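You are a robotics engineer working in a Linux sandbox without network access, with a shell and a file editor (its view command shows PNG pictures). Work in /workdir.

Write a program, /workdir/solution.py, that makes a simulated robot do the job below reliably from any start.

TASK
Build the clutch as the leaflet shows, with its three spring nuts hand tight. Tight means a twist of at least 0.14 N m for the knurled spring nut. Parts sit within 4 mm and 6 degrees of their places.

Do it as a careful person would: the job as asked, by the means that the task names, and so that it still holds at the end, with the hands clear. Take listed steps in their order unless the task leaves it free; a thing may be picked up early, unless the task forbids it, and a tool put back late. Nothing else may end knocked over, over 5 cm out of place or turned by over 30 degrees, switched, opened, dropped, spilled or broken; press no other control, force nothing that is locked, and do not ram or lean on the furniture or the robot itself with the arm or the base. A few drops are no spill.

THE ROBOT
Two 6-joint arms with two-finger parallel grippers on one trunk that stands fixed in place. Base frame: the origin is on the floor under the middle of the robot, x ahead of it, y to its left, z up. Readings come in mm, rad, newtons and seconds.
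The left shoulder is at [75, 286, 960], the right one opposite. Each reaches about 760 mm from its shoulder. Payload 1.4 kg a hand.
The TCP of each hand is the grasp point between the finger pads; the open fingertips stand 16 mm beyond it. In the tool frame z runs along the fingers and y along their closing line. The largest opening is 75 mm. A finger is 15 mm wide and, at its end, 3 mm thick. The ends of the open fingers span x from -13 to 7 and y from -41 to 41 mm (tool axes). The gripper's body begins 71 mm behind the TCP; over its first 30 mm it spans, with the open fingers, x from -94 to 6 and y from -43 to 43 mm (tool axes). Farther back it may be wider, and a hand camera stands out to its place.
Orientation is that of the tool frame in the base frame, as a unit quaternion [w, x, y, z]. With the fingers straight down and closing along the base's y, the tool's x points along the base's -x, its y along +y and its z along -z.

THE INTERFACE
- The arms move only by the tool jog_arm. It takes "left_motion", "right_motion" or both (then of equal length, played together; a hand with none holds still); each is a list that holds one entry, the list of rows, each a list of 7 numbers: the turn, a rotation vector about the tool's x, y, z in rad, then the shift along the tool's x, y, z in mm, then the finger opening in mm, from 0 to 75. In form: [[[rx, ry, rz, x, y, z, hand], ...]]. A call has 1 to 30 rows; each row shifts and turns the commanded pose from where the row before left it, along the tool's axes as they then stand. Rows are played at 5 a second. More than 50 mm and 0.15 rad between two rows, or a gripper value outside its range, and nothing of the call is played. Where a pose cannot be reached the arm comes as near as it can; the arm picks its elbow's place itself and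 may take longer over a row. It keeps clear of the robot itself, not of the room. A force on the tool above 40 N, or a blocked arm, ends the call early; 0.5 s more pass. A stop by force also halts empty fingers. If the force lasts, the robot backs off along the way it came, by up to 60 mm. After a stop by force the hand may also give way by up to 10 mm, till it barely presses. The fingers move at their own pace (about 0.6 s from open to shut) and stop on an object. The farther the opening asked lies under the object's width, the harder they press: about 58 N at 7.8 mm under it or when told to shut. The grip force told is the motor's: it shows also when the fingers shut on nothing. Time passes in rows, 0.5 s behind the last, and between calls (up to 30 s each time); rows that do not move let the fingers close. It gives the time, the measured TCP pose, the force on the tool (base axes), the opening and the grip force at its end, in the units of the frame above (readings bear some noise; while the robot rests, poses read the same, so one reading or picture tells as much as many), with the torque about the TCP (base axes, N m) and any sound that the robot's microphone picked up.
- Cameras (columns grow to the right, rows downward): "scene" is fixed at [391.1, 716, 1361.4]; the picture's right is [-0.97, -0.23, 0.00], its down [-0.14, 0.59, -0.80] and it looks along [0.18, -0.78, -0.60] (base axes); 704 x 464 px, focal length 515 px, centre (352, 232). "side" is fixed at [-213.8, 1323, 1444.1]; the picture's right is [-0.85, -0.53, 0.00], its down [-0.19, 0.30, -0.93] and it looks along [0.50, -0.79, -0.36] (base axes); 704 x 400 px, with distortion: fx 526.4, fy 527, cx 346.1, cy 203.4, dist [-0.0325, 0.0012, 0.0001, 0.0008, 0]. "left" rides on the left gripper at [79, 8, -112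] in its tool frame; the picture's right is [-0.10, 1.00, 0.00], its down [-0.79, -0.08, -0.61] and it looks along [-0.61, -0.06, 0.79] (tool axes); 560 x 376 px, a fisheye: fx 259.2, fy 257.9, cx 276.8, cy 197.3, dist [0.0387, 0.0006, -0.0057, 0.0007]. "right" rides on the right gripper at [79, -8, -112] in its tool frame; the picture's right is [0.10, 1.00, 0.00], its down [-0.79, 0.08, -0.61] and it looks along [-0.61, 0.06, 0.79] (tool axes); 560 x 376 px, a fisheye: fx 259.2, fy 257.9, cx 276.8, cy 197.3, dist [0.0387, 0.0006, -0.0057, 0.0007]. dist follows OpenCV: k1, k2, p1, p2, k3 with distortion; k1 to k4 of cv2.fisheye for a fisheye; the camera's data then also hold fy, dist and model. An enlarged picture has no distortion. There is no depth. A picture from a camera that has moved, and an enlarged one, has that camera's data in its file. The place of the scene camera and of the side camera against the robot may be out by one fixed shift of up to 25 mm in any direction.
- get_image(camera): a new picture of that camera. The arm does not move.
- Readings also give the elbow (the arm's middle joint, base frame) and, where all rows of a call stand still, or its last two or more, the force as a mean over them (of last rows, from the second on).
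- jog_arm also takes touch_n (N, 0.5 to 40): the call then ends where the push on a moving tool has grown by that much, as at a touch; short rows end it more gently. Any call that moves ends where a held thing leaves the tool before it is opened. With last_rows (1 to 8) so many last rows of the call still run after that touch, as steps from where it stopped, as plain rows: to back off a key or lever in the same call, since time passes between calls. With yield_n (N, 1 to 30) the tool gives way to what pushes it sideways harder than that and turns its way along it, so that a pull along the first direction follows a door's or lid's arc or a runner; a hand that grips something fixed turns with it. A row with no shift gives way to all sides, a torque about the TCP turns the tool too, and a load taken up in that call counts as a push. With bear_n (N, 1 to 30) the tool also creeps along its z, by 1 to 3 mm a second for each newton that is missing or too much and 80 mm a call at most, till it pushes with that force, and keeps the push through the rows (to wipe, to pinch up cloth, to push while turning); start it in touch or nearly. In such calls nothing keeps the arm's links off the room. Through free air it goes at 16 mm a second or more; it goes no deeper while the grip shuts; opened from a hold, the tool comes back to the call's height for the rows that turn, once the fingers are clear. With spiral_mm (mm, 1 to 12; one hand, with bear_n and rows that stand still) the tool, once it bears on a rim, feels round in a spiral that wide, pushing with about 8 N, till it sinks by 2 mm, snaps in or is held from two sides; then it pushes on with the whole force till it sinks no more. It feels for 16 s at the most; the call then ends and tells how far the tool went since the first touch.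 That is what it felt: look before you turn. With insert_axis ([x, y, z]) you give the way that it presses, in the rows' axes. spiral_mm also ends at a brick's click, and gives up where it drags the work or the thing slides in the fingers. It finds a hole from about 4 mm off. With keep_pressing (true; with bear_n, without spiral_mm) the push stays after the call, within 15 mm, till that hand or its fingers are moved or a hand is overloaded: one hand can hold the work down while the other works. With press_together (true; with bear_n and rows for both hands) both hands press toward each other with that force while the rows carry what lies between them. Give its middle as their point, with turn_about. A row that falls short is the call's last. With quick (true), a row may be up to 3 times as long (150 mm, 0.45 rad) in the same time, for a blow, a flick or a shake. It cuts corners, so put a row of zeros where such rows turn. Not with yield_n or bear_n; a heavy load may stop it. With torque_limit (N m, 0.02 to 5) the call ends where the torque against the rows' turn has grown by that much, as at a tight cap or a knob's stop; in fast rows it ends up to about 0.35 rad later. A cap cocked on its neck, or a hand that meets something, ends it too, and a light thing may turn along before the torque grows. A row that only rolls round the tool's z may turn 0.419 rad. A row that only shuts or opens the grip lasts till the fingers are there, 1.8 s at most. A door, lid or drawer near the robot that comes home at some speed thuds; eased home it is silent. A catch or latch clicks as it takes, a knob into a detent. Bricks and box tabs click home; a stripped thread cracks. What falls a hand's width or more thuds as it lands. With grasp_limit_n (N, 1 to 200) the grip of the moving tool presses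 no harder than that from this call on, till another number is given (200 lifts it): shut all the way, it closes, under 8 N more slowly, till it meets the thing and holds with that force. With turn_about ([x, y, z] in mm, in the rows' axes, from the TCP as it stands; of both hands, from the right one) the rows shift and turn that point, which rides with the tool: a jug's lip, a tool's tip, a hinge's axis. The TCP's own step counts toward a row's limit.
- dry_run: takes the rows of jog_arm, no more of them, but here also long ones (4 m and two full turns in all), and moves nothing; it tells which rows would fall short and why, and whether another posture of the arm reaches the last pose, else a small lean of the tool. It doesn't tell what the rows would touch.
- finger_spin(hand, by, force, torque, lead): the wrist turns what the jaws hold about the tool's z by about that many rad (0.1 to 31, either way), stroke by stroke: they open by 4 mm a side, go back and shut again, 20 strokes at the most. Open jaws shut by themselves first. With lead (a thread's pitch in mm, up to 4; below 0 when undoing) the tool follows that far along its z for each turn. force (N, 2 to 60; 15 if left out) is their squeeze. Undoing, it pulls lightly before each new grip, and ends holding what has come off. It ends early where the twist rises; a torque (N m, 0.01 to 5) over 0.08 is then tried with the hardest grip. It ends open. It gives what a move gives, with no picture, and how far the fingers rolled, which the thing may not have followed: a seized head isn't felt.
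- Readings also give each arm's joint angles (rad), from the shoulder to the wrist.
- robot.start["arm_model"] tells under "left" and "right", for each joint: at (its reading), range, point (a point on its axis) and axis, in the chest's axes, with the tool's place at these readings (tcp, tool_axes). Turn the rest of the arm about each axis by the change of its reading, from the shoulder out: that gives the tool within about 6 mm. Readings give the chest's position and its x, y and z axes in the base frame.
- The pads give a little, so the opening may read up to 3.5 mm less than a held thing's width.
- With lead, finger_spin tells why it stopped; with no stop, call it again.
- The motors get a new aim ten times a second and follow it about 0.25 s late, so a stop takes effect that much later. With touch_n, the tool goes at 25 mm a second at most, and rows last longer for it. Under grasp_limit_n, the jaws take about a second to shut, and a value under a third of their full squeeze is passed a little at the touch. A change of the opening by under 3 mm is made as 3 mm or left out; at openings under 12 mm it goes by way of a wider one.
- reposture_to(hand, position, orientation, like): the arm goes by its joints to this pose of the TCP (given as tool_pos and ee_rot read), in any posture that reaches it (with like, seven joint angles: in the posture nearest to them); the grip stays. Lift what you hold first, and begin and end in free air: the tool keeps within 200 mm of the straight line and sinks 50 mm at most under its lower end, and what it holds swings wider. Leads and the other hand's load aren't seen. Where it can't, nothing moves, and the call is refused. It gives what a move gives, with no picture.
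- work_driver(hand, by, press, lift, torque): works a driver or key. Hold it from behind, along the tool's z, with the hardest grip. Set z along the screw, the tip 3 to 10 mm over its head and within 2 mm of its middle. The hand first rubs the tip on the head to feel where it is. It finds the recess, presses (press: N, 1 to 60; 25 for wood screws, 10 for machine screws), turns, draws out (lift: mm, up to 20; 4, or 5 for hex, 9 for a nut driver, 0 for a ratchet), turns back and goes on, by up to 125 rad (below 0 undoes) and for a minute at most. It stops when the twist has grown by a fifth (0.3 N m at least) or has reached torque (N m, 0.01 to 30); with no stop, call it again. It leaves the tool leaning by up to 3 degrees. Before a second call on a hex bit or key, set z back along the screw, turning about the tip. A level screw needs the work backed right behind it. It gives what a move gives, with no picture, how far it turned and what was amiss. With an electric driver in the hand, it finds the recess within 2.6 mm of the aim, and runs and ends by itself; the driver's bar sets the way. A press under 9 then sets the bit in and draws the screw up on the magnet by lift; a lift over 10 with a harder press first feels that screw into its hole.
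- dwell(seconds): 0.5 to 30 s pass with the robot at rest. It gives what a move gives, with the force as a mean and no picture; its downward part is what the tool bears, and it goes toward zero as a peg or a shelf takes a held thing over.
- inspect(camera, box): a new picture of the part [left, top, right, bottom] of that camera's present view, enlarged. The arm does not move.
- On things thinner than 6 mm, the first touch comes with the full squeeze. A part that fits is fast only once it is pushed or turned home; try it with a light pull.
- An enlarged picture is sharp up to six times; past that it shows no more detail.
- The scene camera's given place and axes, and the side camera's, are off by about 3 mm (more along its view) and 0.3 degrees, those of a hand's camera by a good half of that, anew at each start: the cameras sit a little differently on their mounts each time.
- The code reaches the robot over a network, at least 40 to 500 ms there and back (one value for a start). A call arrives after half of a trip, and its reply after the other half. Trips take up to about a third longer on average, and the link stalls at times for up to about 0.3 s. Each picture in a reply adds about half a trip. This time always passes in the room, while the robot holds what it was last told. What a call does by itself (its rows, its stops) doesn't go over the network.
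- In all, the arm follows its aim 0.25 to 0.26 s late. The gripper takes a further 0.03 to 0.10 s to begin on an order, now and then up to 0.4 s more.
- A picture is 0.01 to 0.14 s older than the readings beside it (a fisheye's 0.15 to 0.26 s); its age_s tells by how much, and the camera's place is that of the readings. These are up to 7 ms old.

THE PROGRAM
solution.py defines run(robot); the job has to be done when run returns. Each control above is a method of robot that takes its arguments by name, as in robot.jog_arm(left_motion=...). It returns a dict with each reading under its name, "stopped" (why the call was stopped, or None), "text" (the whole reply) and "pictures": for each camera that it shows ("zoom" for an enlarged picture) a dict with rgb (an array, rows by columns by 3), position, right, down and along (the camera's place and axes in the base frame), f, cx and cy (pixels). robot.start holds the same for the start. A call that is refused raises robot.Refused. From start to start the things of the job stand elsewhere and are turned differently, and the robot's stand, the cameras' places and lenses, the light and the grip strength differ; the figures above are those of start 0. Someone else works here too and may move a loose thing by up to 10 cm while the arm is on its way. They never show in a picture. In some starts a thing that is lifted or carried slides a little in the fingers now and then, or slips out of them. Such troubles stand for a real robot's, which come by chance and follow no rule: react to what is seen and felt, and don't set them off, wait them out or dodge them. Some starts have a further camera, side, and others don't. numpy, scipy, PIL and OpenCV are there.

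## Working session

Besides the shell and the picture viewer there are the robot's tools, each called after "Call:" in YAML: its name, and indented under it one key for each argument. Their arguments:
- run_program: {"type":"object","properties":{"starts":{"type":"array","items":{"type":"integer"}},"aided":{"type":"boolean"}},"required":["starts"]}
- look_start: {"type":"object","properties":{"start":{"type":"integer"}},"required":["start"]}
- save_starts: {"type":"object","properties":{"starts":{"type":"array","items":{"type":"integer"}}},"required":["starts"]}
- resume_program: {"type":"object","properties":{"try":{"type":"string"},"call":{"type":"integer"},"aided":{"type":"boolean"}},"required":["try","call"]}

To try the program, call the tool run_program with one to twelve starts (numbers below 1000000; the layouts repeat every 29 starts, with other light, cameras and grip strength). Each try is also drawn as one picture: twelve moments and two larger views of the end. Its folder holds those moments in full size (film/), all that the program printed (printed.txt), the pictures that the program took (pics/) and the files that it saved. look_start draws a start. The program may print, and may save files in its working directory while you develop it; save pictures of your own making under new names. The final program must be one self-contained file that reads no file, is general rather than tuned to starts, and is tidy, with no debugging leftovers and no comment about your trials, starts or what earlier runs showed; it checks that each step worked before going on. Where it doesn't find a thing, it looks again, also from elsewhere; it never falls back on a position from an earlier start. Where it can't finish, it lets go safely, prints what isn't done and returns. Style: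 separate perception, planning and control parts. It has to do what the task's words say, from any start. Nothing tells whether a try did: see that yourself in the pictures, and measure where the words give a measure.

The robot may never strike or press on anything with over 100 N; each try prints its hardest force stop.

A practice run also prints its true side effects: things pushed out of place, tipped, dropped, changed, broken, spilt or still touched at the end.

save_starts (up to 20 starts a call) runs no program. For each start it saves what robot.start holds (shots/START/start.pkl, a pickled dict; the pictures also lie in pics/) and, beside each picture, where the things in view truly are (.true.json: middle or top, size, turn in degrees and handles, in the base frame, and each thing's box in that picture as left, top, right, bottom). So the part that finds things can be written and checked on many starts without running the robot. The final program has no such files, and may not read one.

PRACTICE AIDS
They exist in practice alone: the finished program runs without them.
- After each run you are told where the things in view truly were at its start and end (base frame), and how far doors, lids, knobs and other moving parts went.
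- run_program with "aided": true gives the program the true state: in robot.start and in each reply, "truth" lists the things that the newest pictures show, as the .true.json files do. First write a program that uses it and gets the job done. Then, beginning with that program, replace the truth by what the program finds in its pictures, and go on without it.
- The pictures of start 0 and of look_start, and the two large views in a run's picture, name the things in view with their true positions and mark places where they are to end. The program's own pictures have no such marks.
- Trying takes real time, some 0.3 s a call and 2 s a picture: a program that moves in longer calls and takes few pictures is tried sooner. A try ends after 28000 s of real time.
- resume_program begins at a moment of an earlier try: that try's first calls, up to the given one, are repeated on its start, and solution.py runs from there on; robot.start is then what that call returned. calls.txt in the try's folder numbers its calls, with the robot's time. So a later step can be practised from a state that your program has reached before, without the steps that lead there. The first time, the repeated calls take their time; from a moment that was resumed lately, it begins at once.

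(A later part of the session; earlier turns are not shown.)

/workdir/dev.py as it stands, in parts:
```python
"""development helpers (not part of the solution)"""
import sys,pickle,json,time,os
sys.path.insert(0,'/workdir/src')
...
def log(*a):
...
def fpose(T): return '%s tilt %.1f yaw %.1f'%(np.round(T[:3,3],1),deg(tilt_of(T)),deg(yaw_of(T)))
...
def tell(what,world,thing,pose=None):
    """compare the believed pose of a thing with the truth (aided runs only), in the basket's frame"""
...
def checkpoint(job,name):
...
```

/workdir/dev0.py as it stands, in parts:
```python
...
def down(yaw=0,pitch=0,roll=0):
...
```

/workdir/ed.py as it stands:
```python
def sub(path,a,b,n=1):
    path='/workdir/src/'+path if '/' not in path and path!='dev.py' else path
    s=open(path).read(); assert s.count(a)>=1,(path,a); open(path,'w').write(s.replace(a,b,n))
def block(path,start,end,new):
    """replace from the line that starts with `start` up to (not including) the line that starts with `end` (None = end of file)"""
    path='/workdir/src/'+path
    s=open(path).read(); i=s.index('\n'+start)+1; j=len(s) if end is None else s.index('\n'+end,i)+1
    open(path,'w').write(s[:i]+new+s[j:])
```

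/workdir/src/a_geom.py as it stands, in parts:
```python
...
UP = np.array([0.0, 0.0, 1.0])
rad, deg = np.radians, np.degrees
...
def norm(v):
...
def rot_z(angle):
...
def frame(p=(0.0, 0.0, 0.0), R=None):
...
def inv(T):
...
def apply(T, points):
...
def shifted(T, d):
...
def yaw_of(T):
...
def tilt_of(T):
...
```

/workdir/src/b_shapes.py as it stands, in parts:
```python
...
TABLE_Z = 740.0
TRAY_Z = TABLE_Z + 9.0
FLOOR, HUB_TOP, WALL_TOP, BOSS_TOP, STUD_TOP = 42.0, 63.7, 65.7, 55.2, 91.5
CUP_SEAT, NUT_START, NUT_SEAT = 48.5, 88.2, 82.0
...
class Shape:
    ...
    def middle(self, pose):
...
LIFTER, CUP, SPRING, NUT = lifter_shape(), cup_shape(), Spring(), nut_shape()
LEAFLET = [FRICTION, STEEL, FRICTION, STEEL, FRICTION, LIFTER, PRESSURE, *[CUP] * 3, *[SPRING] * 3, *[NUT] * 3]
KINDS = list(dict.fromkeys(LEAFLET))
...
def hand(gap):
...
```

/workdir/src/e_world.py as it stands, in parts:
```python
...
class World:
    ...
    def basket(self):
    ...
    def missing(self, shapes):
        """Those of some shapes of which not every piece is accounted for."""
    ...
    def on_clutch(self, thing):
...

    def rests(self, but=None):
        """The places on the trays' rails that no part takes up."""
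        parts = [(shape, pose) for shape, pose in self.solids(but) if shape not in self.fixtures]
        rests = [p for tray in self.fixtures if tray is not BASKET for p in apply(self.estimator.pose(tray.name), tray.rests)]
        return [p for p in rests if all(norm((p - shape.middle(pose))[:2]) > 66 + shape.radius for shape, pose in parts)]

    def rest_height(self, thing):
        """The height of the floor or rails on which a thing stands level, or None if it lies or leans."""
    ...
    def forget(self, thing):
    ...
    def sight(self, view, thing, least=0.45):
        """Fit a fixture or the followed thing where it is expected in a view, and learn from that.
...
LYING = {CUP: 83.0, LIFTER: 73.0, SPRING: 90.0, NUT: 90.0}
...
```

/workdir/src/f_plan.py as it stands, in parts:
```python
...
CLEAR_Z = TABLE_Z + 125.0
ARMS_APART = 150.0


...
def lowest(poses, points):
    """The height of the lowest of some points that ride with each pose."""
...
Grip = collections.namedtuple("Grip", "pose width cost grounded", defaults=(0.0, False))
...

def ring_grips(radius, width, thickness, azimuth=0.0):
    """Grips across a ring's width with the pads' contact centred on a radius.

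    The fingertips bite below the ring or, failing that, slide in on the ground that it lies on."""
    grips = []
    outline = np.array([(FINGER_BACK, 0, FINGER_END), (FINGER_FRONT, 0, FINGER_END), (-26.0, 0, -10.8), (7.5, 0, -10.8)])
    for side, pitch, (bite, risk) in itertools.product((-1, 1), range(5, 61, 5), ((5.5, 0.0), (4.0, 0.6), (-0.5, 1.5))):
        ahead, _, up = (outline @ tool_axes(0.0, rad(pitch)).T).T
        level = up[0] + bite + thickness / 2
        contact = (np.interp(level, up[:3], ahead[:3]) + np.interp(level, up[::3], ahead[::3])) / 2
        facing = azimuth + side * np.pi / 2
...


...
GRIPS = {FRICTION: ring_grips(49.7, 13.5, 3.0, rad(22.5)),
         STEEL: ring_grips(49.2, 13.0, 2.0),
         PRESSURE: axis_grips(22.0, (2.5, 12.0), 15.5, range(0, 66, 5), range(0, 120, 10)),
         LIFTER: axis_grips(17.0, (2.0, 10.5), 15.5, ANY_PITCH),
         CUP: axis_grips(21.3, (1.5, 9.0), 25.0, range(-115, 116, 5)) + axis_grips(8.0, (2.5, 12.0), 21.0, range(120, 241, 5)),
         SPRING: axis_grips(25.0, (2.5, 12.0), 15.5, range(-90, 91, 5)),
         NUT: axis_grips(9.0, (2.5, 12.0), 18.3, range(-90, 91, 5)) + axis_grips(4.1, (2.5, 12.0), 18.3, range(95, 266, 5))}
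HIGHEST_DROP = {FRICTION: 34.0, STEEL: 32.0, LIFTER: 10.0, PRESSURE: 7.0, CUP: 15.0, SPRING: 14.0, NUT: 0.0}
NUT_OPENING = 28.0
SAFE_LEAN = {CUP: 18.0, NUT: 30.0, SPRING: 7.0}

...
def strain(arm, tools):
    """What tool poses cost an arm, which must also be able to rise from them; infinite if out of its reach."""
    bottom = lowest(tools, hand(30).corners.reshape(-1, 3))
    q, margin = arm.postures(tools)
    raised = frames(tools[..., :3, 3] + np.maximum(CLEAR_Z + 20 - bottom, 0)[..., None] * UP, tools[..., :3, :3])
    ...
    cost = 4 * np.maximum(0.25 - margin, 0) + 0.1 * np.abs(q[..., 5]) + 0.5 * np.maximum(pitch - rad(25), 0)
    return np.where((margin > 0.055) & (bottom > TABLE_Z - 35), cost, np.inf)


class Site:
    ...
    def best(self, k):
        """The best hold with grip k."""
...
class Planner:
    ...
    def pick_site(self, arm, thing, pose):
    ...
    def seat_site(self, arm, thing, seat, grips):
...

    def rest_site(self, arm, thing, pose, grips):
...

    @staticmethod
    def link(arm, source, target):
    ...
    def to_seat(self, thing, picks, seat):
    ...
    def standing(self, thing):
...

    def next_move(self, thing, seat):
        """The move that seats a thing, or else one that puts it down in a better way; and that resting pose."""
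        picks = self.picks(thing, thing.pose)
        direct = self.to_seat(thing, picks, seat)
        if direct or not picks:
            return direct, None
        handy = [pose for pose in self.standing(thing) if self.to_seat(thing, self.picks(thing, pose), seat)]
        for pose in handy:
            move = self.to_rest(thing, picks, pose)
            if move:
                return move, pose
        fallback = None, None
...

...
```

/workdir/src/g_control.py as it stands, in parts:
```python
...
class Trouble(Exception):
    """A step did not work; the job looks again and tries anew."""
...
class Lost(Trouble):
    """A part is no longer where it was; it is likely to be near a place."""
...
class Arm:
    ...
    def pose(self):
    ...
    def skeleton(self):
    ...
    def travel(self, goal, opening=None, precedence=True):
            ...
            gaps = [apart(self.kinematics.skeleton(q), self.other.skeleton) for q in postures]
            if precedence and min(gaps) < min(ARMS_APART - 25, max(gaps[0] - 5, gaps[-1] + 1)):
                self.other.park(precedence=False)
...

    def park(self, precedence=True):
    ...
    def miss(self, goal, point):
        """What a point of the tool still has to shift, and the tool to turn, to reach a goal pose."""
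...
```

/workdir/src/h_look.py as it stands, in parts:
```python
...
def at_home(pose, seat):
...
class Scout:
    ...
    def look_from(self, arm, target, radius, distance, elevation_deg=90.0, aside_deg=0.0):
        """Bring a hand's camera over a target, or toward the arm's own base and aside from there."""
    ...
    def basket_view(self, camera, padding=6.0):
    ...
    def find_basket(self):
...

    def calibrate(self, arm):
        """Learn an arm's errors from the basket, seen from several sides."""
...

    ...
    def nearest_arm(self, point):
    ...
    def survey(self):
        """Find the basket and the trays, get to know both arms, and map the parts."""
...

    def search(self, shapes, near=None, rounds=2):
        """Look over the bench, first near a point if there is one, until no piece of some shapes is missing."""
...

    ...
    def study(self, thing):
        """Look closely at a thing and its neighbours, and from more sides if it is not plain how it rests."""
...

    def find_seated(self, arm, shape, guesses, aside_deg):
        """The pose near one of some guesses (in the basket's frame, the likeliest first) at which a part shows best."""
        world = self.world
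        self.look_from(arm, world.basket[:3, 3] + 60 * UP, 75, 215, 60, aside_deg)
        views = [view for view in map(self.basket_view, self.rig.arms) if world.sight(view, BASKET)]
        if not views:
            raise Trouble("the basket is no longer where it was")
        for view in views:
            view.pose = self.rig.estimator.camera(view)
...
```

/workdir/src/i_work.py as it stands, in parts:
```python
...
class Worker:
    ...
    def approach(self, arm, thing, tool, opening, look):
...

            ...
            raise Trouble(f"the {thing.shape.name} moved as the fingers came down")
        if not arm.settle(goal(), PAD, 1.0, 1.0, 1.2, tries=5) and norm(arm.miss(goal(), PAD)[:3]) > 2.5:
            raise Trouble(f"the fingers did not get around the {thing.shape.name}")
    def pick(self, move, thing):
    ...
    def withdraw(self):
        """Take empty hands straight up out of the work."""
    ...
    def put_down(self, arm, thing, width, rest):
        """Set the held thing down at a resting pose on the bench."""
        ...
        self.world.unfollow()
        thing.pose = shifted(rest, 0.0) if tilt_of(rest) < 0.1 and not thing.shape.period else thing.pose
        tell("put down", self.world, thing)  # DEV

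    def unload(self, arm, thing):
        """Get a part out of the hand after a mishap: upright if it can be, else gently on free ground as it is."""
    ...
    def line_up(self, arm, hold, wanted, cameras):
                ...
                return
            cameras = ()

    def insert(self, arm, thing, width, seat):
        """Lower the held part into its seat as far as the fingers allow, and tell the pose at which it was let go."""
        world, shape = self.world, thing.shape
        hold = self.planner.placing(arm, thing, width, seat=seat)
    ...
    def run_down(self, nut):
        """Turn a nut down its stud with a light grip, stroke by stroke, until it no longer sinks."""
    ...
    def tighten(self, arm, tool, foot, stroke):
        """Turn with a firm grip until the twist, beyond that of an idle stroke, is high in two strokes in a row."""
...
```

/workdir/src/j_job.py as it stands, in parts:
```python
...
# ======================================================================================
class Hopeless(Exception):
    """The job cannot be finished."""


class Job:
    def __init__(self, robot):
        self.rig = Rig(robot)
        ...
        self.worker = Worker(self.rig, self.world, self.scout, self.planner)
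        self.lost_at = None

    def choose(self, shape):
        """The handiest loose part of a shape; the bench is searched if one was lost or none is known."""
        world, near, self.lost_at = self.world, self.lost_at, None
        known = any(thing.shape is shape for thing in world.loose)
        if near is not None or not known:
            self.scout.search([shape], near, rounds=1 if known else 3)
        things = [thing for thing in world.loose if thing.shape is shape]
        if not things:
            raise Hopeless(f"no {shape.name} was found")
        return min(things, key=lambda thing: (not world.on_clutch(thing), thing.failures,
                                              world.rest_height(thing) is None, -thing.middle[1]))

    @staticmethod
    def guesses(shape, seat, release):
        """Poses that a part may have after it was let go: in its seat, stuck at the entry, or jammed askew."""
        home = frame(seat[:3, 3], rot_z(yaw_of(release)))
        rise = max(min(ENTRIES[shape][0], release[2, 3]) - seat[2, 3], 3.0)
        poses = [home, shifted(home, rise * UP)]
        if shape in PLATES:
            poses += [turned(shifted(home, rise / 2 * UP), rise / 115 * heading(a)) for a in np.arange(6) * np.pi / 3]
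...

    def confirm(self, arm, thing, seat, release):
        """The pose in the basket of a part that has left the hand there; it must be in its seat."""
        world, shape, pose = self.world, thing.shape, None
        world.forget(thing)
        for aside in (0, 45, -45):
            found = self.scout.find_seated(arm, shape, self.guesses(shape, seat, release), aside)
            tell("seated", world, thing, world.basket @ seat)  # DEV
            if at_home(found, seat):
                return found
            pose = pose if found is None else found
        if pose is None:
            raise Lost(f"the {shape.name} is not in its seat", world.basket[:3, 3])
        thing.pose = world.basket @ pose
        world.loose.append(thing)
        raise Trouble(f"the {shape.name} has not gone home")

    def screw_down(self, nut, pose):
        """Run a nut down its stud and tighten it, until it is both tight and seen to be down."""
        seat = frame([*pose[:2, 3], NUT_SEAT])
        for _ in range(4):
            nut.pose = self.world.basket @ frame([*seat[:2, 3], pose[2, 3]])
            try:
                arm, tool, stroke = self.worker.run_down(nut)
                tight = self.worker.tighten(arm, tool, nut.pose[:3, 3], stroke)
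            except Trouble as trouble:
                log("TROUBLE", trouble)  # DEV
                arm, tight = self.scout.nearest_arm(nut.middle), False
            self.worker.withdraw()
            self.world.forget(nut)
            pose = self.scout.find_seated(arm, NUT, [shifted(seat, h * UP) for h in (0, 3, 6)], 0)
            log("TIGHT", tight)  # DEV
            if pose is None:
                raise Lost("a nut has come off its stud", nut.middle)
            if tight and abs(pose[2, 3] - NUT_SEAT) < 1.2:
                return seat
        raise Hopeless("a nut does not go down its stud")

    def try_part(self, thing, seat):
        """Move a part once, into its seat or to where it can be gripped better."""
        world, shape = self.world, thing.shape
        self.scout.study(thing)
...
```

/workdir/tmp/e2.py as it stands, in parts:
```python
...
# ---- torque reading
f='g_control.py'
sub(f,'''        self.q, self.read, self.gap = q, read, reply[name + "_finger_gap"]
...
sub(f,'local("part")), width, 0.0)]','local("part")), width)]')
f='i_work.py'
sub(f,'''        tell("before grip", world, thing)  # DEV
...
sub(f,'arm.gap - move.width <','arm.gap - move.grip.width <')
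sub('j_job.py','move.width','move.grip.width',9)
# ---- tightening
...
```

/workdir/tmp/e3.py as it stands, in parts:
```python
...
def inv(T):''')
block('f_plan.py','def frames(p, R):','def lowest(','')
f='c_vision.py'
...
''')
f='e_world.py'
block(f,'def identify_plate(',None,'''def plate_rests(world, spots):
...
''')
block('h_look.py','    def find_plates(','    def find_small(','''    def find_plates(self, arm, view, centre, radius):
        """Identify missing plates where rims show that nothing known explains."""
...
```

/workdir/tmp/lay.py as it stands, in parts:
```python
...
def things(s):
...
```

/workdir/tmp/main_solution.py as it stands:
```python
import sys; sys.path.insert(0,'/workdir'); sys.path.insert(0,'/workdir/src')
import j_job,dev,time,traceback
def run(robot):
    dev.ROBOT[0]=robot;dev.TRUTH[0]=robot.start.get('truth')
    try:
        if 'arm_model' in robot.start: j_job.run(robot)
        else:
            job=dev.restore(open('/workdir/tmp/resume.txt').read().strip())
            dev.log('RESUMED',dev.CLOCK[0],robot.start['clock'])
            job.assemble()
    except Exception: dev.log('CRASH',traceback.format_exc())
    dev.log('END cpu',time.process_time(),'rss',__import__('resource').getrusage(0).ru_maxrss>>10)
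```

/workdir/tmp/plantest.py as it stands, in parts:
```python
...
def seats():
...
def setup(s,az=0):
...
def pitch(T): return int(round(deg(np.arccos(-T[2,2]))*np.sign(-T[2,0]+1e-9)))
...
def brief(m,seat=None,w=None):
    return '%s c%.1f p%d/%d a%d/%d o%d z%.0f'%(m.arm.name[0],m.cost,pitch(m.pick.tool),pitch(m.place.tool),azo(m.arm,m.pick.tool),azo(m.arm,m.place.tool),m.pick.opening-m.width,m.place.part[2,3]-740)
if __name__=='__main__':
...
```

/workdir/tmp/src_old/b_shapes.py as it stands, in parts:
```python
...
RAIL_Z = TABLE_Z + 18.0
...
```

View /workdir/tmp/o.png

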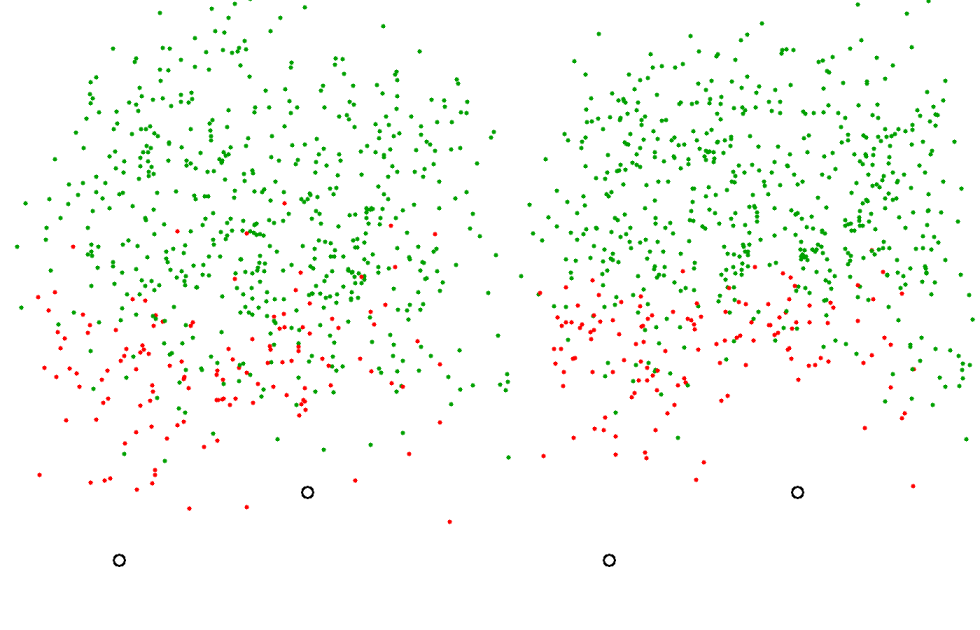

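```bash
cd /workdir && for s in 121 122 126 140 135; do echo -n "$s: "; grep "TRUTH run down\|TRUTH tight\|  tighten" runs/026_start$s/log.txt | sed -e "s/.*TRUTH run down.*'yaw', /\nrd /" -e "s/.*TRUTH tight.*'yaw', / -> /" -e 's/.*  tighten/ T/' | tr -d '\n' | cut -c1-420; echo; done
python3 - <<'E'
import sys;sys.path.insert(0,'/workdir/tmp')
from probefit import *
from scipy.optimize import differential_evolution as de
C=hand(40).corners.reshape(-1,3)
P=np.array([np.vstack([apply(g,C),K.skeleton(q)[5:20]]) for g,q in zip(G,Q)]);R=np.r_[np.zeros(len(C)),np.full(15,40.)]
def dist(v,P):
    d=np.stack([P[...,0]-v[0],np.abs(P[...,1])-v[1],P[...,2]-v[2]],-1);return (np.linalg.norm(np.maximum(d,0),axis=-1)+np.minimum(d.max(-1),0)-R).min(1)
def loss(v):
    d=dist(v,P)-v[3];return np.log1p(np.exp(np.clip(np.where(y,d,-d)/4,-30,5))).sum()
r=de(loss,[(0,220),(100,600),(700,1200),(0,50)],seed=0,maxiter=60,tol=1e-3);d=dist(r.x,P)-r.x[3];print(r.x,r.fun,((d<0)!=y).sum(),np.sort(d[y])[-12:],np.sort(d[~y])[:12])
E
```

```text
121: rd 35.0) T row 29 turned -54.1 gap 17.30 torque [0.12, -0.19, 0.06] -> -5.0) T row 13 turned -21.3 gap 17.30 torque [-0.03, 0.03, 0.07] -> -10.0)rd 125.0) T row 22 turned -39.6 gap 17.90 torque [0.04, 0.0, 0.0] -> 87.0) T row 7  turned -9.3 gap 17.60 torque [0.15, 0.16, 0.09] -> 77.0)rd -10.0) T row 24 turned -44.3 gap 17.30 torque [-0.05, -0.06, -0.01] -> -10.0) T row 7  turned -9.4 gap 17.30 torque [0.07, 0.04, -0.

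122: rd 119.0) T row 8  turned -12.0 gap 17.40 torque [0.09, 0.05, -0.01] -> 112.0) T row 3  turned -3.8 gap 17.90 torque [0.21, 0.08, 0.04] -> 109.0)rd 49.0) T row 18 turned -29.0 gap 17.40 torque [0.12, -0.11, -0.01] -> 26.0) T row 13 turned -20.8 gap 17.60 torque [0.01, -0.18, 0.05] -> 4.0)rd 109.0) T row 14 turned -23.0 gap 17.40 torque [0.14, 0.11, -0.02] -> 109.0) T row 8  turned -11.0 gap 17.90 torque [0.09, -0.01,

126: rd 0.0) T row 22 turned -39.9 gap 17.50 torque [0.15, -0.08, 0.1] -> -40.0) T row 6  turned -7.5 gap 17.50 torque [0.05, -0.03, 0.03] -> -47.0)rd -47.0) T row 20 turned -34.1 gap 17.50 torque [0.09, -0.11, 0.05] -> -47.0) T row 9  turned -13.0 gap 17.50 torque [-0.08, 0.0, -0.04] -> -47.0)rd -151.0) T row 15 turned -24.5 gap 17.20 torque [0.1, 0.17, 0.02] -> -168.0) T row 10 turned -17.2 gap 17.80 torque [0.03, 0.06,

140: rd 146.0) T row 7  turned -11.5 gap 18.00 torque [-0.01, 0.02, 0.02] -> 136.0) T row 17 turned -28.4 gap 17.70 torque [0.0, 0.13, -0.08] -> 108.0)rd 108.0) T row 12 turned -18.7 gap 17.10 torque [0.06, -0.12, -0.12] -> 108.0) T row 6  turned -6.6 gap 18.00 torque [-0.01, 0.0, -0.07] -> 108.0)rd 33.0) T row 11 turned -17.3 gap 17.70 torque [0.17, 0.1, 0.06] -> 16.0) T row 3  turned -2.6 gap 17.40 torque [0.1, 0.0, -0.

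135: rd 10.0) T row 27 turned -48.5 gap 17.10 torque [0.01, 0.19, 0.06] -> -22.0) T row 9  turned -15.1 gap 17.10 torque [0.05, 0.07, -0.01] -> -25.0)rd -165.0) T row 16 turned -26.7 gap 17.40 torque [0.12, 0.02, 0.02] -> 180.0) T row 14 turned -22.3 gap 17.70 torque [0.05, 0.03, 0.11] -> 157.0)rd 157.0) T row 6  turned -8.6 gap 17.70 torque [0.0, 0.08, 0.01] -> 157.0) T row 8  turned -12.8 gap 17.40 torque [0.06, 0.11, 0

[166.   440.08 854.16   2.9 ] 62.10915583212683 26 [ 1.27  1.28  1.77  1.95  2.81  3.21  3.8   4.75  7.58 15.08 21.68 26.39] [-7.68 -7.5  -6.24 -4.89 -4.57 -3.33 -3.27 -2.65 -2.52 -1.16  0.33  0.92]
```

```bash
cd /workdir && grep -B12 "TROUBLE" runs/028_start155/log.txt | cut -c1-250; grep -B7 -A8 "TROUBLE" runs/028_start169/log.txt | cut -c1-150; for s in 155 164 169; do grep -c identify runs/028_start$s/log.txt; grep SURVEYED runs/028_start$s/log.txt; done
```

```text
 528 c269   TRUTH seated (array([ 36. , -20.8,  -5.7]), 'tilt', 0, 'believed 0', 'z', [822.0, 835.0], 'yaw', -62.0)
 528 c269 strokes right pitch 50 stroke 90
 533 c270 travel right lag [-0.4 -0.8  1. ] [-0.4 -0.2 -0.2] r 589
 533 c271 #92 right basket q 0.75 678 innov [ 0.2 -0.5  0. ] [0. 0. 0.] sur 0
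 533 c272 #93 right nut q 0.65 128 innov [-0.1 -0.2  0.2] [-0.2  0.4  0. ] ribs 0.96 9.35 sur 1
 536 c274 #94 right basket q 0.72 800 innov [-0.6  0.4 -0.2] [ 0.   0.1 -0. ] sur 1
 536 c275 #95 right nut q 0.73 131 innov [ 0.  -0.   0.1] [ 0.1 -0.4  0. ] ribs 0.75 10.10 sur 1
 538 c276   settle 1 [-2.8 -0.4 -3.4] [-0.3  0.4 -0.1] -> [-0.6 -0.7 -1.1] [-0.1 -0.2 -0.2] press 0.4 
 543 c281   lower -0.6,-0.7,-21.7/0 1.2,0.4,-16.4/0 -0.7,0.2,-14.1/3 -0.3,-0.0,-8.5/1 -0.8,-0.4,-2.8/0 1.2,0.3,1.6/-1 turn [-0.1 -0.4 -0.1]
 543 c282 #96 right basket q 0.71 789 innov [-0.3  0.9  0.4] [ 0.   0.1 -0.1] sur 3
 543 c283 #97 right nut q 0.79 100 innov [-0.   0.4  0. ] [ 0.1  0.  -0. ] ribs -0.22 9.88 sur 0
 550 c288   settle 5 [0.9 1.1 2. ] [-0.  -0.4 -0.1] -> [-1.  -0.1 -2.4] [-0.   0.1  0. ] press -1.1 UNSETTLED
 550 c288 TROUBLE the fingers did not get around the knurled spring nut
 101 c54 #37 right tray q 0.79 140 innov [ 0.4  0.2 -0.1] [-0.  -0.1  0. ] sur 0
 101 c55 #38 right nut q 0.58 119 innov [0.4 1.  0.7] [-0.   0.3  0. ] ribs 0.00 3.00 sur 0
 101 c55 MOVE knurled spring nut [513.  -79.8 749. ] tilt 0.0 yaw 0.1 left cost 0.32 pitch 40 rest False
 107 c56 travel right lag [ 1.7  0.6 -0.5] [ 0.1 -0.  -0.1] r 251
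 112 c57 travel left lag [-0.2  0.2  2.9] [-0.2 -0.   0.2] r 582
 112 c58 #39 left nut q 0.35 121 innov [0.1 0.2 0.8] [-0.   0.4  0. ] UNSEEN
 115 c60 #40 left nut q 0.31 131 innov [0.1 0.6 0.2] [0.2 0.2 0. ] UNSEEN
 115 c60 TROUBLE the knurled spring nut is no longer where it was
 118 c61 search ['knurled spring nut'] [513. -80. 740.]
 124 c63 travel left lag [-0.5 -0.6  0.1] [-0.1  0.1 -0.2] r 249
 129 c64 travel right lag [-0.2 -1.3  0.8] [-0.1 -0.   0.1] r 415
 129 c65 #41 right basket q 0.72 882 innov [-0.5  0.2  0.3] [-0.  0.  0.] sur 0
 129 c66 #42 right tray q 0.79 289 innov [ 0.3 -0.1 -0.4] [0. 0. 0.] sur 0
 129 c67 #43 identify_small 0.61 knurled spring nut [464.9 -97.7 749.7] tilt 3.1 yaw -0.0
 138 c68 travel right lag [-1.  -0.6  0.7] [ 0.1  0.2 -0.5] r 449
 138 c69 #44 right tray q 0.73 149 innov [-0.7 -0.1 -0.5] [-0.  -0.   0.1] sur 2
20
22
21
```

```bash
cd /workdir && cp tmp/main_solution.py solution.py
python3 - <<'E'
from ed import *
sub('f_plan.py','ARMS_APART = 150.0\n','ARMS_APART = 165.0\nARM_STAND_X, ARM_STAND_Z = 180.0, 870.0\n')
sub('f_plan.py','''    bottom = lowest(tools, hand(30).corners.reshape(-1, 3))
    q, margin''','''    corners = hand(30).corners.reshape(-1, 3)
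    ahead, heights = (tools[..., i, :3] @ corners.T + tools[..., i, 3:] for i in (0, 2))
    bottom, off_stand = heights.min(-1), np.maximum(ahead - ARM_STAND_X, heights - ARM_STAND_Z).min(-1)
    q, margin''')
sub('f_plan.py','''    return np.where((margin > 0.055) & (bottom > TABLE_Z - 35), cost, np.inf)''','''    cost = cost + 0.03 * np.maximum(30 - off_stand, 0)
    return np.where((margin > 0.055) & (bottom > TABLE_Z - 35) & (off_stand > 0), cost, np.inf)''')
sub('g_control.py','min(ARMS_APART - 25,','min(ARMS_APART - 20,')
sub('i_work.py','1.0, 1.0, 1.2, tries=5) and','1.0, 1.0, 1.2) and')
sub('tmp/plantest.py'.replace('tmp/','/workdir/tmp/'),'m.pick.opening-m.width','m.pick.opening-m.grip.width')
E
python3 - <<'E'
import sys;sys.path.insert(0,'/workdir/tmp')
from probefit import *
C=hand(30).corners.reshape(-1,3);P=np.array([apply(g,C) for g in G]);d=np.maximum(P[...,0]-180,P[...,2]-870).min(1)
print((y&(d>0)).sum(),np.sort(d[y])[-8:],(~y&(d<0)).sum())
for i in np.flatnonzero(y&(d>0)):print(G[i,:3,3],deg(Q[i]).round(),d[i].round())
E
(AZ=1 timeout 550 python3 tmp/plantest.py q $(seq 0 14) > tmp/pt1.txt 2>&1 &) ; AZ=1 timeout 550 python3 tmp/plantest.py q $(seq 15 28) > tmp/pt2.txt 2>&1; sleep 20; cat tmp/pt1.txt tmp/pt2.txt | cut -c1-260
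```

```text
4 [-6.14 -5.98 -5.58 -5.35  0.68  2.14  5.19 12.49] 72
[ 198.45 -282.67  886.99] [  3. -49. 155.  48.  82. -16.] 12.0
[ 199.6  -285.    864.19] [ 11. -49. 161.  42.  98.  16.] 5.0
[ 203.12 -331.96  814.1 ] [  6.  -4. 152.  36.  95. -51.] 1.0
[ 173.41 -274.78  887.8 ] [ 17. -24. 145.  59.  90. -13.] 2.0
0 4s nut NONE(t90)
1 4s spr r c2.1 p40/-47 a32/-96 o8 z9 ->t0
2 3s 
3 2s 
4 5s fri NONE(t0) | lif r c0.0 p20/20 a-1/1 o13 z0 ->t0 | cup r c0.2 p22/22 a26/89 o13 z19 ->t83 | spr r c0.9 p45/-45 a35/-101 o13 z9 ->t0 | nut r c0.0 p15/15 a-3/-3 o13 z0 ->t0
5 3s 
6 5s cup r c0.6 p38/37 a30/91 o13 z19 ->t83
7 3s 
8 2s 
9 4s 
10 4s cup r c0.6 p38/37 a42/91 o13 z10 ->t83
11 2s 
12 3s 
13 3s 
14 3s 
15 3s 
16 3s 
17 4s nut NONE(t90)
18 3s 
19 3s 
20 3s 
21 2s 
22 2s 
23 3s 
24 5s 
25 3s lif r c0.8 p0/0 a-105/-4 o13 z0 ->t0
26 3s 
27 3s 
28 5s 
```

```bash
cd /workdir && cat > tmp/p4.py <<'E'
import sys;sys.path.insert(0,'/workdir/tmp')
from plantest import *
s=int(sys.argv[1]);rig,w,pl=setup(s,1)
print('basket',fpose(w.basket))
for t in w.loose:print(t.shape.name[-8:],np.round(t.pose[:3,3]),end='; ')
S=seats()
for sh,seat in S[:4]:
    t=max([t for t in w.loose if t.shape is sh],key=lambda t:t.pose[1,3]);w.loose.remove(t);w.built.append((sh,seat))
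t=[t for t in w.loose if t.shape is FRICTION][0];G=GRIPS[FRICTION]
def ok(site):return ' '.join('%d%s'%(pitch(frame(R=G[k].pose[:3,:3])) ,'g'*G[k].grounded) for k in range(len(G)//2) if site.best(k) is not NO_HOLD or site.best(k+len(G)//2) is not NO_HOLD)
print()
for arm in pl.arms:
    print(arm.name,'pick',ok(pl.pick_site(arm,t,t.pose)));print(arm.name,'seat',ok(pl.seat_site(arm,t,S[4][1],G)))
    for p in pl.standing(t):print('  rest',np.round(p[:3,3]),ok(pl.rest_site(arm,t,p,G)))
E
python3 tmp/p4.py 4; cp shots/4/pics/*scene.png tmp/o.png 2>/dev/null; ls shots/4/pics
```

```text
basket [665.  45. 740.] tilt 0.0 yaw -82.0
on plate [524. 228. 758.]; el plate [521. 378. 758.]; on plate [671. 381. 758.]; el plate [674. 231. 758.]; on plate [ 670. -140.  758.]; h lifter [ 558. -274.  749.]; re plate [ 695. -322.  755.]; ring cup [482. -58. 750.]; h spring [ 424. -147.  748.]; ring cup [ 485. -161.  749.]; h spring [ 541. -167.  749.]; ring cup [ 452. -318.  749.]; h spring [ 585. -350.  749.]; ring nut [ 553. -126.  749.]; ring nut [ 537. -342.  749.]; 
left pick 
left seat 45 45 45g 50 50 50g 55 55 55g 60 60 60g
  rest [ 670. -140.  758.] 
  rest [674. 231. 758.] 35g 40g 45 45 45g 50 50 50g 55g
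  rest [524. 228. 758.] 5 5 5g 10 10 10g 15 15 15g 20 20 20g 25 25 25g 30 30 30g 35 35 35g 40 40 40g 45 45 45g 50 50 50g 55 55 55g 60 60g
  rest [671. 381. 758.] 35g 40g 45 45 45g 50 50 50g 55g 60g
  rest [521. 378. 758.] 5 5 5g 10 10 10g 15 15 15g 20 20 20g 25 25 25g 30 30 30g 35 35 35g 40 40 40g 45 45 45g 50 50 50g 55 55 55g 60 60g
right pick 40g 45 45g 50g
right seat 55g 60 60 60g
  rest [ 670. -140.  758.] 40g 45 45 45g 50g 60g
  rest [674. 231. 758.] 
  rest [524. 228. 758.] 55 55 55g 60 60g
  rest [671. 381. 758.] 
  rest [521. 378. 758.] 
000_left.json
000_left.png
000_left.true.json
000_right.json
000_right.png
000_right.true.json
000_scene.json
000_scene.png
000_scene.true.json
000_side.json
000_side.png
000_side.true.json
```

View /workdir/tmp/o.png

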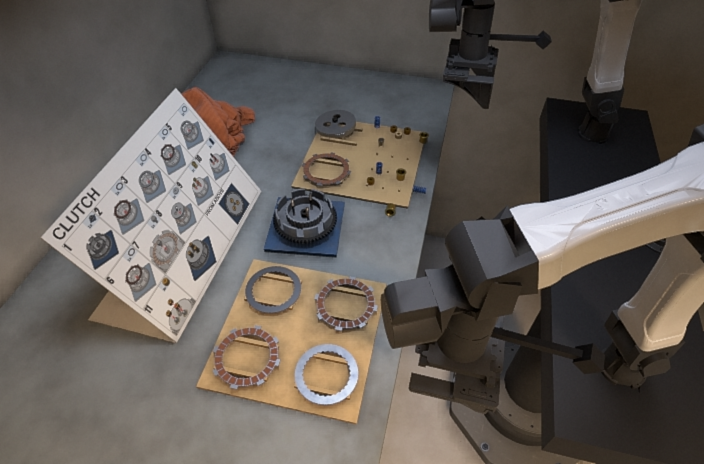

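```bash
cd /workdir && python3 - <<'E'
from ed import *
sub('f_plan.py','SAFE_LEAN = {CUP: 18.0, NUT: 30.0, SPRING: 7.0}','SAFE_LEAN = {FRICTION: 14.0, STEEL: 14.0, CUP: 18.0, NUT: 30.0, SPRING: 7.0}')
sub('i_work.py','''        thing.pose = shifted(rest, 0.0) if tilt_of(rest) < 0.1 and not thing.shape.period else thing.pose
''','''        if tilt_of(rest) < 0.1:
            thing.pose = rest @ frame(R=rot_z(yaw_of(thing.pose)))
''')
E
AZ=1 python3 tmp/plantest.py q 4 10
cat > tmp/ply.py <<'E'
"""lying parts at many headings: how many moves until seated"""
import sys;sys.path.insert(0,'/workdir/tmp')
from plantest import *
for s in map(int,sys.argv[1:]):
  res={}
  for az in rad(np.arange(0,360,45)+10):
    rig,w,pl=setup(s,az)
    for S,seat in seats():
        c=[t for t in w.loose if t.shape is S]
        if not c:continue
        t=min(c,key=lambda t:(tilt_of(t.pose)>.1,-t.pose[1,3]))
        if tilt_of(t.pose)>.1 and S not in PLATES:
            key=(S.name.split()[-1],int(deg(tilt_of(t.pose))),*np.round(t.middle[:2],-1).astype(int));o='X'
            for i in range(4):
                m,rest=pl.next_move(t,seat)
                if not m:break
                if rest is None:o=str(i);break
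                t.pose=rest
            res.setdefault(key[:2],[key[2:],''])[1]+=o
        w.loose.remove(t);w.built.append((S,shifted(seat,-6.2*UP*(S is NUT))))
  print(s,' | '.join('%s t%d %d,%d %s'%(*k,*v[0],v[1]) for k,v in res.items()),flush=True)
E
(timeout 560 python3 tmp/ply.py 0 1 4 5 6 9 10 11 12 13 > tmp/pt1.txt 2>&1 &) ; timeout 560 python3 tmp/ply.py 15 16 17 18 19 20 21 24 25 26 27 28 > tmp/pt2.txt 2>&1; sleep 5; cat tmp/pt1.txt tmp/pt2.txt | cut -c1-200
```

```text
4 5s fri r c3.6 p45/59 a50/15 o13 z33 ->t0 | lif r c0.0 p20/20 a-1/1 o13 z0 ->t0 | cup r c0.2 p22/22 a26/89 o13 z19 ->t83 | spr r c0.9 p45/-45 a35/-101 o13 z9 ->t0 | nut r c0.0 p15/15 a-3/-3 o13 z0 ->t0
10 4s cup r c0.6 p38/37 a42/91 o13 z10 ->t83
0 spring t90 460,-140 00000000 | nut t90 440,-280 1XX11XXX
1 spring t90 470,-100 11001100
4 cup t83 490,-50 1100X101 | spring t90 430,-130 01000100
5 cup t83 370,-270 00000000
15 nut t38 440,-260 00001000
16 nut t33 500,-110 00000001
17 nut t90 540,-110 XX0XXX1X
18 cup t83 380,-140 00000000 | nut t33 340,-280 00000000
19 
20 cup t83 440,-40 10001000 | spring t90 380,-220 00000000 | nut t21 500,-60 0000000 | nut t20 500,-60 0
21 nut t38 390,-300 00001000
24 cup t83 370,-110 00000100
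25 cup t83 420,-320 00011000
26 nut t39 420,-110 00000000
27 spring t90 380,-270 00000000
28 cup t83 370,-180 00000000
```

```bash
cd /workdir && tail -6 tmp/pt1.txt | cut -c1-200; for s in 116 133; do grep "identify_small" runs/026_start$s/log.txt | grep nut | head -4 | cut -c1-140; done; python3 - <<'E'
import sys;sys.path.insert(0,'/workdir/tmp')
from plantest import *
for s in (0,17):
    for t in things(s):
        if t['tilt']>3 and 'nut' in t['name']:print(s,t)
E
python3 mont.py tmp/o.png 2 0.8 $(grep "identify_small" runs/026_start116/log.txt | grep nut | grep "tilt [89][0-9]" | head -1 | sed 's/.*#\([0-9]*\) .*/\1/' | xargs printf "runs/026_start116/dbg/%03d_identify_small.jpg") $(grep "identify_small" runs/026_start133/log.txt | grep nut | grep "tilt [89][0-9]" | head -1 | sed 's/.*#\([0-9]*\) .*/\1/' | xargs printf "runs/026_start133/dbg/%03d_identify_small.jpg")
```

```text
0 spring t90 460,-140 00000000 | nut t90 440,-280 1XX11XXX
1 spring t90 470,-100 11001100
4 cup t83 490,-50 1100X101 | spring t90 430,-130 01000100
5 cup t83 370,-270 00000000
6 cup t83 520,-40 X11XX001
  59 c34 #21 identify_small 0.54 knurled spring nut [ 427.6 -281.2  753.5] tilt 84.9 yaw 0.0
  59 c36 #23 identify_small 0.66 knurled spring nut [ 576.4 -420.6  750.3] tilt 1.0 yaw 0.0
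  59 c38 #25 identify_small 0.65 knurled spring nut [ 462.6 -447.5  750.2] tilt 1.3 yaw -0.0
  51 c35 #22 identify_small 0.67 knurled spring nut [ 538.5 -117.9  748.5] tilt 90.0 yaw 89.7
  51 c36 #23 identify_small 0.70 knurled spring nut [ 466.3 -354.3  749.9] tilt 1.0 yaw 0.0
  51 c37 #24 identify_small 0.72 knurled spring nut [ 562.9 -266.2  749.5] tilt 1.3 yaw -0.0
0 {'name': 'knurled spring nut', 'centre': [441.0, -275.0, 749.0], 'size': [19.0, 18.0, 13.0], 'yaw': 91.0, 'tilt': 90, 'foot_top_z': [737.0, 761.0], 'box': [104, 204, 115, 215]}
17 {'name': 'knurled spring nut', 'centre': [536.0, -111.0, 749.0], 'size': [19.0, 18.0, 13.0], 'yaw': 179.0, 'tilt': 90, 'foot_top_z': [737.0, 761.0]}
```

View /workdir/tmp/o.png

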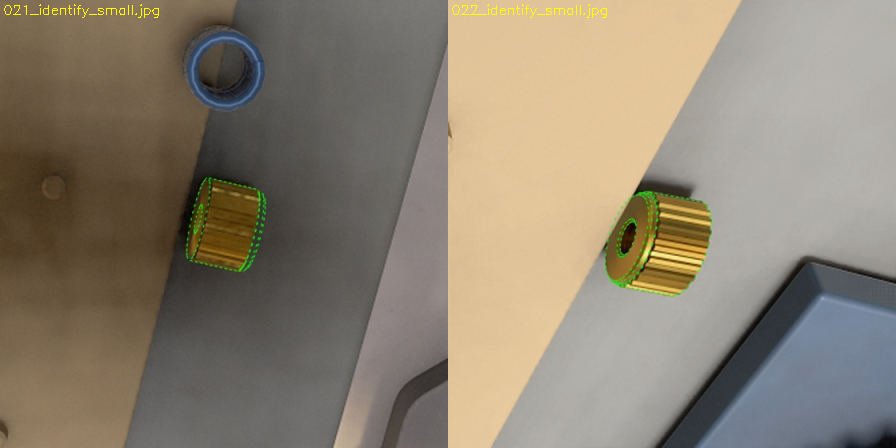

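```bash
cd /workdir && python3 - <<'E'
from ed import *
sub('f_plan.py','''def ring_grips(''','''def end_grips(shape):
    """Grips along the axis, for a part that lies with its side against something."""
    turns = [rot([side * np.pi / 2, 0, 0]) for side in (-1, 1)]
    return [Grip(frame(shape.height / 2 * UP - R @ PAD, R), shape.height, 1.5) for R in turns]


def ring_grips(''')
sub('f_plan.py','''HIGHEST_DROP =''','''GRIPS.update({shape: GRIPS[shape] + end_grips(shape) for shape in LYING})
HIGHEST_DROP =''')
block('f_plan.py','    def next_move(','        for pose in handy:','''    def next_move(self, thing, seat):
        """The move that seats a thing, or else one that puts it down in a better way; and that resting pose.

        Without a seat, any free spot will do."""
        picks = self.picks(thing, thing.pose)
        direct = None if seat is None else self.to_seat(thing, picks, seat)
        if direct or not picks:
            return direct, None
        handy = [pose for pose in self.standing(thing)
                 if seat is None or self.to_seat(thing, self.picks(thing, pose), seat)]
''')
sub('e_world.py','''    def rests(self, but=None):''','''    def lying_on(self, thing):
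        """The loose things that lie on a thing."""
        below = apply(thing.pose, thing.shape.cloud)
        plan, found = cKDTree(below[:, :2]), []
        for other in self.loose:
            above = apply(other.pose, other.shape.cloud)
            gaps, nearest = plan.query(above[:, :2])
            over = gaps < 1.5
            if over.sum() > 10 and np.mean(above[over, 2] - below[nearest[over], 2]) > 1.0:
                found.append(other)
        return [other for other in found if other is not thing]

    def rests(self, but=None):''')
sub('h_look.py','''    def calibrate(self, arm):''','''    def check_basket(self):
        """Find the basket anew if it is no longer where it was."""
        arm = self.nearest_arm(self.world.basket[:3, 3])
        self.look_from(arm, self.world.basket[:3, 3] + 50 * UP, 80, 300, 65)
        if not self.world.sight(self.basket_view(arm.name, 20), BASKET):
            for arm in self.rig.arms.values():
                arm.park()
            self.find_basket()

    def calibrate(self, arm):''')
sub('i_work.py','''                return
            cameras = ()
''','''                return
            cameras = ()
        if norm(miss[:2]) > 2.5:
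            raise Trouble("the part in the hand cannot be lined up")
''')
block('j_job.py','    def choose(','    @staticmethod','''    def choose(self, shape):
        """The loose part to move next: the handiest one of a shape, or what is in its way."""
        world, near, self.lost_at = self.world, self.lost_at, None
        if near is not None:
            self.scout.search([near.shape], near.place)
        if all(thing.shape is not shape for thing in world.loose):
            self.scout.search([shape])

        def rank(thing):
            in_place = world.rest_height(thing) == RAIL_Z if shape in PLATES else world.rest_height(thing) is None
            return not world.on_clutch(thing), thing.failures // 2, in_place, thing.failures, -thing.middle[1]
        things = sorted((thing for thing in world.loose if thing.shape is shape), key=rank)
        if not things:
            raise Hopeless(f"no {shape.name} was found")
        free = [thing for thing in things if not world.lying_on(thing)]
        strays = [thing for thing in world.loose if world.on_clutch(thing) and thing.shape is not shape]
        return (strays or free or world.lying_on(things[0]))[0]

''')
E
grep -n "TRAY_Z + 9" src/*.py; grep -n "Lost(" src/*.py | cut -c1-150
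```

```text
src/e_world.py:92:        for height in (floor, TRAY_Z + 9.0)[:1 + (thing.shape in PLATES)]:
src/g_control.py:15:class Lost(Trouble):
src/g_control.py:123:                raise Lost(f"the {load.name} slipped out of the {self.name} hand", self.pose[:3, 3])
src/h_look.py:185:            raise Lost(f"the {thing.shape.name} is no longer where it was", middle)
src/h_look.py:197:            raise Lost(f"the {thing.shape.name} is not what it seemed", middle)
src/i_work.py:33:            raise Lost(f"the {thing.shape.name} is no longer where it was", thing.middle)
src/i_work.py:121:        raise Lost(f"the {shape.name} had to be laid down", spot)
src/j_job.py:61:            raise Lost(f"the {shape.name} is not in its seat", world.basket[:3, 3])
src/j_job.py:82:                raise Lost("a nut has come off its stud", nut.middle)
```

```bash
cd /workdir && python3 - <<'E'
from ed import *
sub('b_shapes.py','TRAY_Z = TABLE_Z + 9.0\n','TRAY_Z, RAIL_Z = TABLE_Z + 9.0, TABLE_Z + 18.0\n')
sub('e_world.py','(floor, TRAY_Z + 9.0)','(floor, RAIL_Z)')
sub('h_look.py','near=None, rounds=2','near=None, rounds=3')
sub('h_look.py','''        if not views:
            raise Trouble("the basket is no longer where it was")
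''','''        if not views:
            return None
''')
sub('h_look.py','''    def find_seated(self, arm, shape, guesses, aside_deg):
        """The pose near one of some guesses (in the basket's frame, the likeliest first) at which a part shows best."""
''','''    def find_seated(self, arm, shape, guesses):
        """A part's pose in the basket's frame, or None; it is looked at from more sides unless it is at the first guess."""
        pose = None
        for aside in (0, 45, -45):
            found = self.fit_seated(arm, shape, guesses, aside)
            pose = pose if found is None else found
            if at_home(pose, guesses[0]):
                break
        return pose

    def fit_seated(self, arm, shape, guesses, aside_deg):
        """The pose near one of some guesses at which a part shows best in the hands' cameras."""
''')
sub('j_job.py','''        world, near, self.lost_at = self.world, self.lost_at, None
        if near is not None:
            self.scout.search([near.shape], near.place)
''','''        world, lost, self.lost = self.world, self.lost, None
        if lost:
            self.scout.search(*lost)
''')
sub('j_job.py','self.lost_at = None\n','self.lost = None\n')
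sub('j_job.py','''class Hopeless(Exception):
    """The job cannot be finished."""
''','''class Hopeless(Exception):
    """The job cannot be finished."""


MISHAPS = (Trouble, ArithmeticError, LookupError, RuntimeError, ValueError, cv2.error)
''')
block('j_job.py','    def confirm(',None,'''    def confirm(self, arm, thing, seat, release):
        """The pose in the basket of a part that has left the hand there; it must be in its seat."""
        world, shape = self.world, thing.shape
        world.forget(thing)
        pose = self.scout.find_seated(arm, shape, self.guesses(shape, seat, release))
        tell("seated", world, thing, world.basket @ seat)  # DEV
        if at_home(pose, seat):
            return pose
        if pose is None:
            raise Lost(f"the {shape.name} is not in its seat", world.basket[:3, 3])
        thing.pose = world.basket @ pose
        world.loose.append(thing)
        raise Trouble(f"the {shape.name} has not gone home")

    def screw_down(self, nut, pose):
        """Run a nut down its stud and tighten it, until it is both tight and seen to be down."""
        seat = frame([*pose[:2, 3], NUT_SEAT])
        for _ in range(6):
            nut.pose = self.world.basket @ frame([*seat[:2, 3], pose[2, 3]])
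            try:
                arm, tool, stroke = self.worker.run_down(nut)
                tight = self.worker.tighten(arm, tool, nut.pose[:3, 3], stroke)
            except MISHAPS as trouble:
                log("TROUBLE", trouble, "" if isinstance(trouble, Trouble) else "CRASH " + traceback.format_exc())  # DEV
                arm, tight = self.scout.nearest_arm(nut.middle), False
            self.worker.withdraw()
            self.world.forget(nut)
            pose = self.scout.find_seated(arm, NUT, [shifted(seat, h * UP) for h in (0, 3, 6)])
            log("TIGHT", tight)  # DEV
            if pose is None:
                raise Lost("a nut has come off its stud", nut.middle)
            if tight and abs(pose[2, 3] - NUT_SEAT) < 1.2:
                return seat
        raise Hopeless("a nut does not go down its stud")

    def move_part(self, thing, seat):
        """Move a part once: into its seat, to where it can be gripped better, or (without a seat) out of the way."""
        world, shape = self.world, thing.shape
        self.scout.study(thing)
        move, rest = self.planner.next_move(thing, seat)
        if move is None:
            raise Trouble(f"the {shape.name} cannot be gripped")
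        log("MOVE", shape.name, fpose(thing.pose), move.arm.name, "cost", move.cost, "pitch %.0f" % deg(np.arccos(-move.pick.tool[2, 2])), "rest", rest is not None and fpose(rest))  # DEV
        self.worker.pick(move, thing)
        if rest is not None:
            return self.worker.put_down(move.arm, thing, move.grip.width, rest)
        try:
            release = self.worker.insert(move.arm, thing, move.grip.width, seat)
        except Lost:
            release = inv(world.basket) @ world.part
            if norm((release - seat)[:2, 3]) > 12:
                raise
            self.worker.withdraw()
        pose = self.confirm(move.arm, thing, seat, release)
        if shape is NUT:
            seat = pose = self.screw_down(thing, frame([*seat[:2, 3], pose[2, 3]]))
        world.built.append((shape, frame([*pose[:2, 3], seat[2, 3]], rot_z(yaw_of(pose)))))

    def recover(self, thing, trouble):
        """Free the hands after a step went wrong, and note where to look for a part that was lost."""
        for _ in range(3):
            log("TROUBLE", trouble, "" if isinstance(trouble, Trouble) else "CRASH " + "".join(traceback.format_exception(trouble)))  # DEV
            if isinstance(trouble, Lost):
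                self.world.forget(thing)
                self.lost = [thing.shape], trouble.place
            try:
                for arm in self.rig.arms.values():
                    if arm.load:
                        self.worker.unload(arm, thing)
                return self.worker.withdraw()
            except MISHAPS as further:
                trouble = further
        raise Hopeless(str(trouble))

    def fit_next(self):
        """Fit the next part of the leaflet, in as many moves and tries as it takes."""
        count, failures = len(self.world.built), 0
        for _ in range(16):
            thing = None
            try:
                if failures % 3 == 2:
                    self.scout.check_basket()
                thing = self.choose(LEAFLET[count])
                self.move_part(thing, self.planner.seat(thing.shape) if thing.shape is LEAFLET[count] else None)
            except MISHAPS as trouble:
                failures += 1
                if thing:
                    thing.failures += 1
                self.recover(thing, trouble)
            if len(self.world.built) > count:
                return
        raise Hopeless(f"the {LEAFLET[count].name} could not be fitted")

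    def assemble(self):
        while len(self.world.built) < len(LEAFLET):
            checkpoint(self, len(self.world.built))  # DEV
            self.fit_next()

    def clear_hands(self):
        for arm in self.rig.arms.values():
            try:
                arm.park()
            except Trouble as trouble:
                print(trouble)


def run(robot):
    job = Job(robot)
    try:
        job.scout.survey()
        log("SURVEYED", "missing", [s.name for s in job.world.missing(KINDS)])  # DEV
        job.assemble()
    except (Hopeless, *MISHAPS) as trouble:
        log("GAVE UP", trouble, "" if isinstance(trouble, (Trouble, Hopeless)) else "CRASH " + traceback.format_exc())  # DEV
        left = collections.Counter(shape.name for shape in LEAFLET[len(job.world.built):])
        print(f"Not done, as {trouble}. Not fitted:", ", ".join(f"{count} x {name}" for name, count in left.items()))
    job.clear_hands()
''')
sub('/workdir/dev.py','import sys,pickle,json,time,os','import sys,pickle,json,time,os,traceback')
E
python3 -V; python3 chk.py | grep -v ' top '; cat tmp/pt1.txt | tail -6;  python3 tmp/ply.py 17 & python3 tmp/ply.py 0; wait
```

```text
Python 3.13.15
6 cup t83 520,-40 X11XX001
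9 spring t90 280,-290 10011001
10 cup t83 560,-140 X11XX00X
11 nut t31 440,-370 0000000 | nut t30 440,-370 0
12 spring t90 400,-200 00000000
13 cup t83 430,-160 1000XX01
17 nut t90 540,-110 XX0XXX1X
0 spring t90 460,-140 00000000 | nut t90 440,-280 1X111X1X
```

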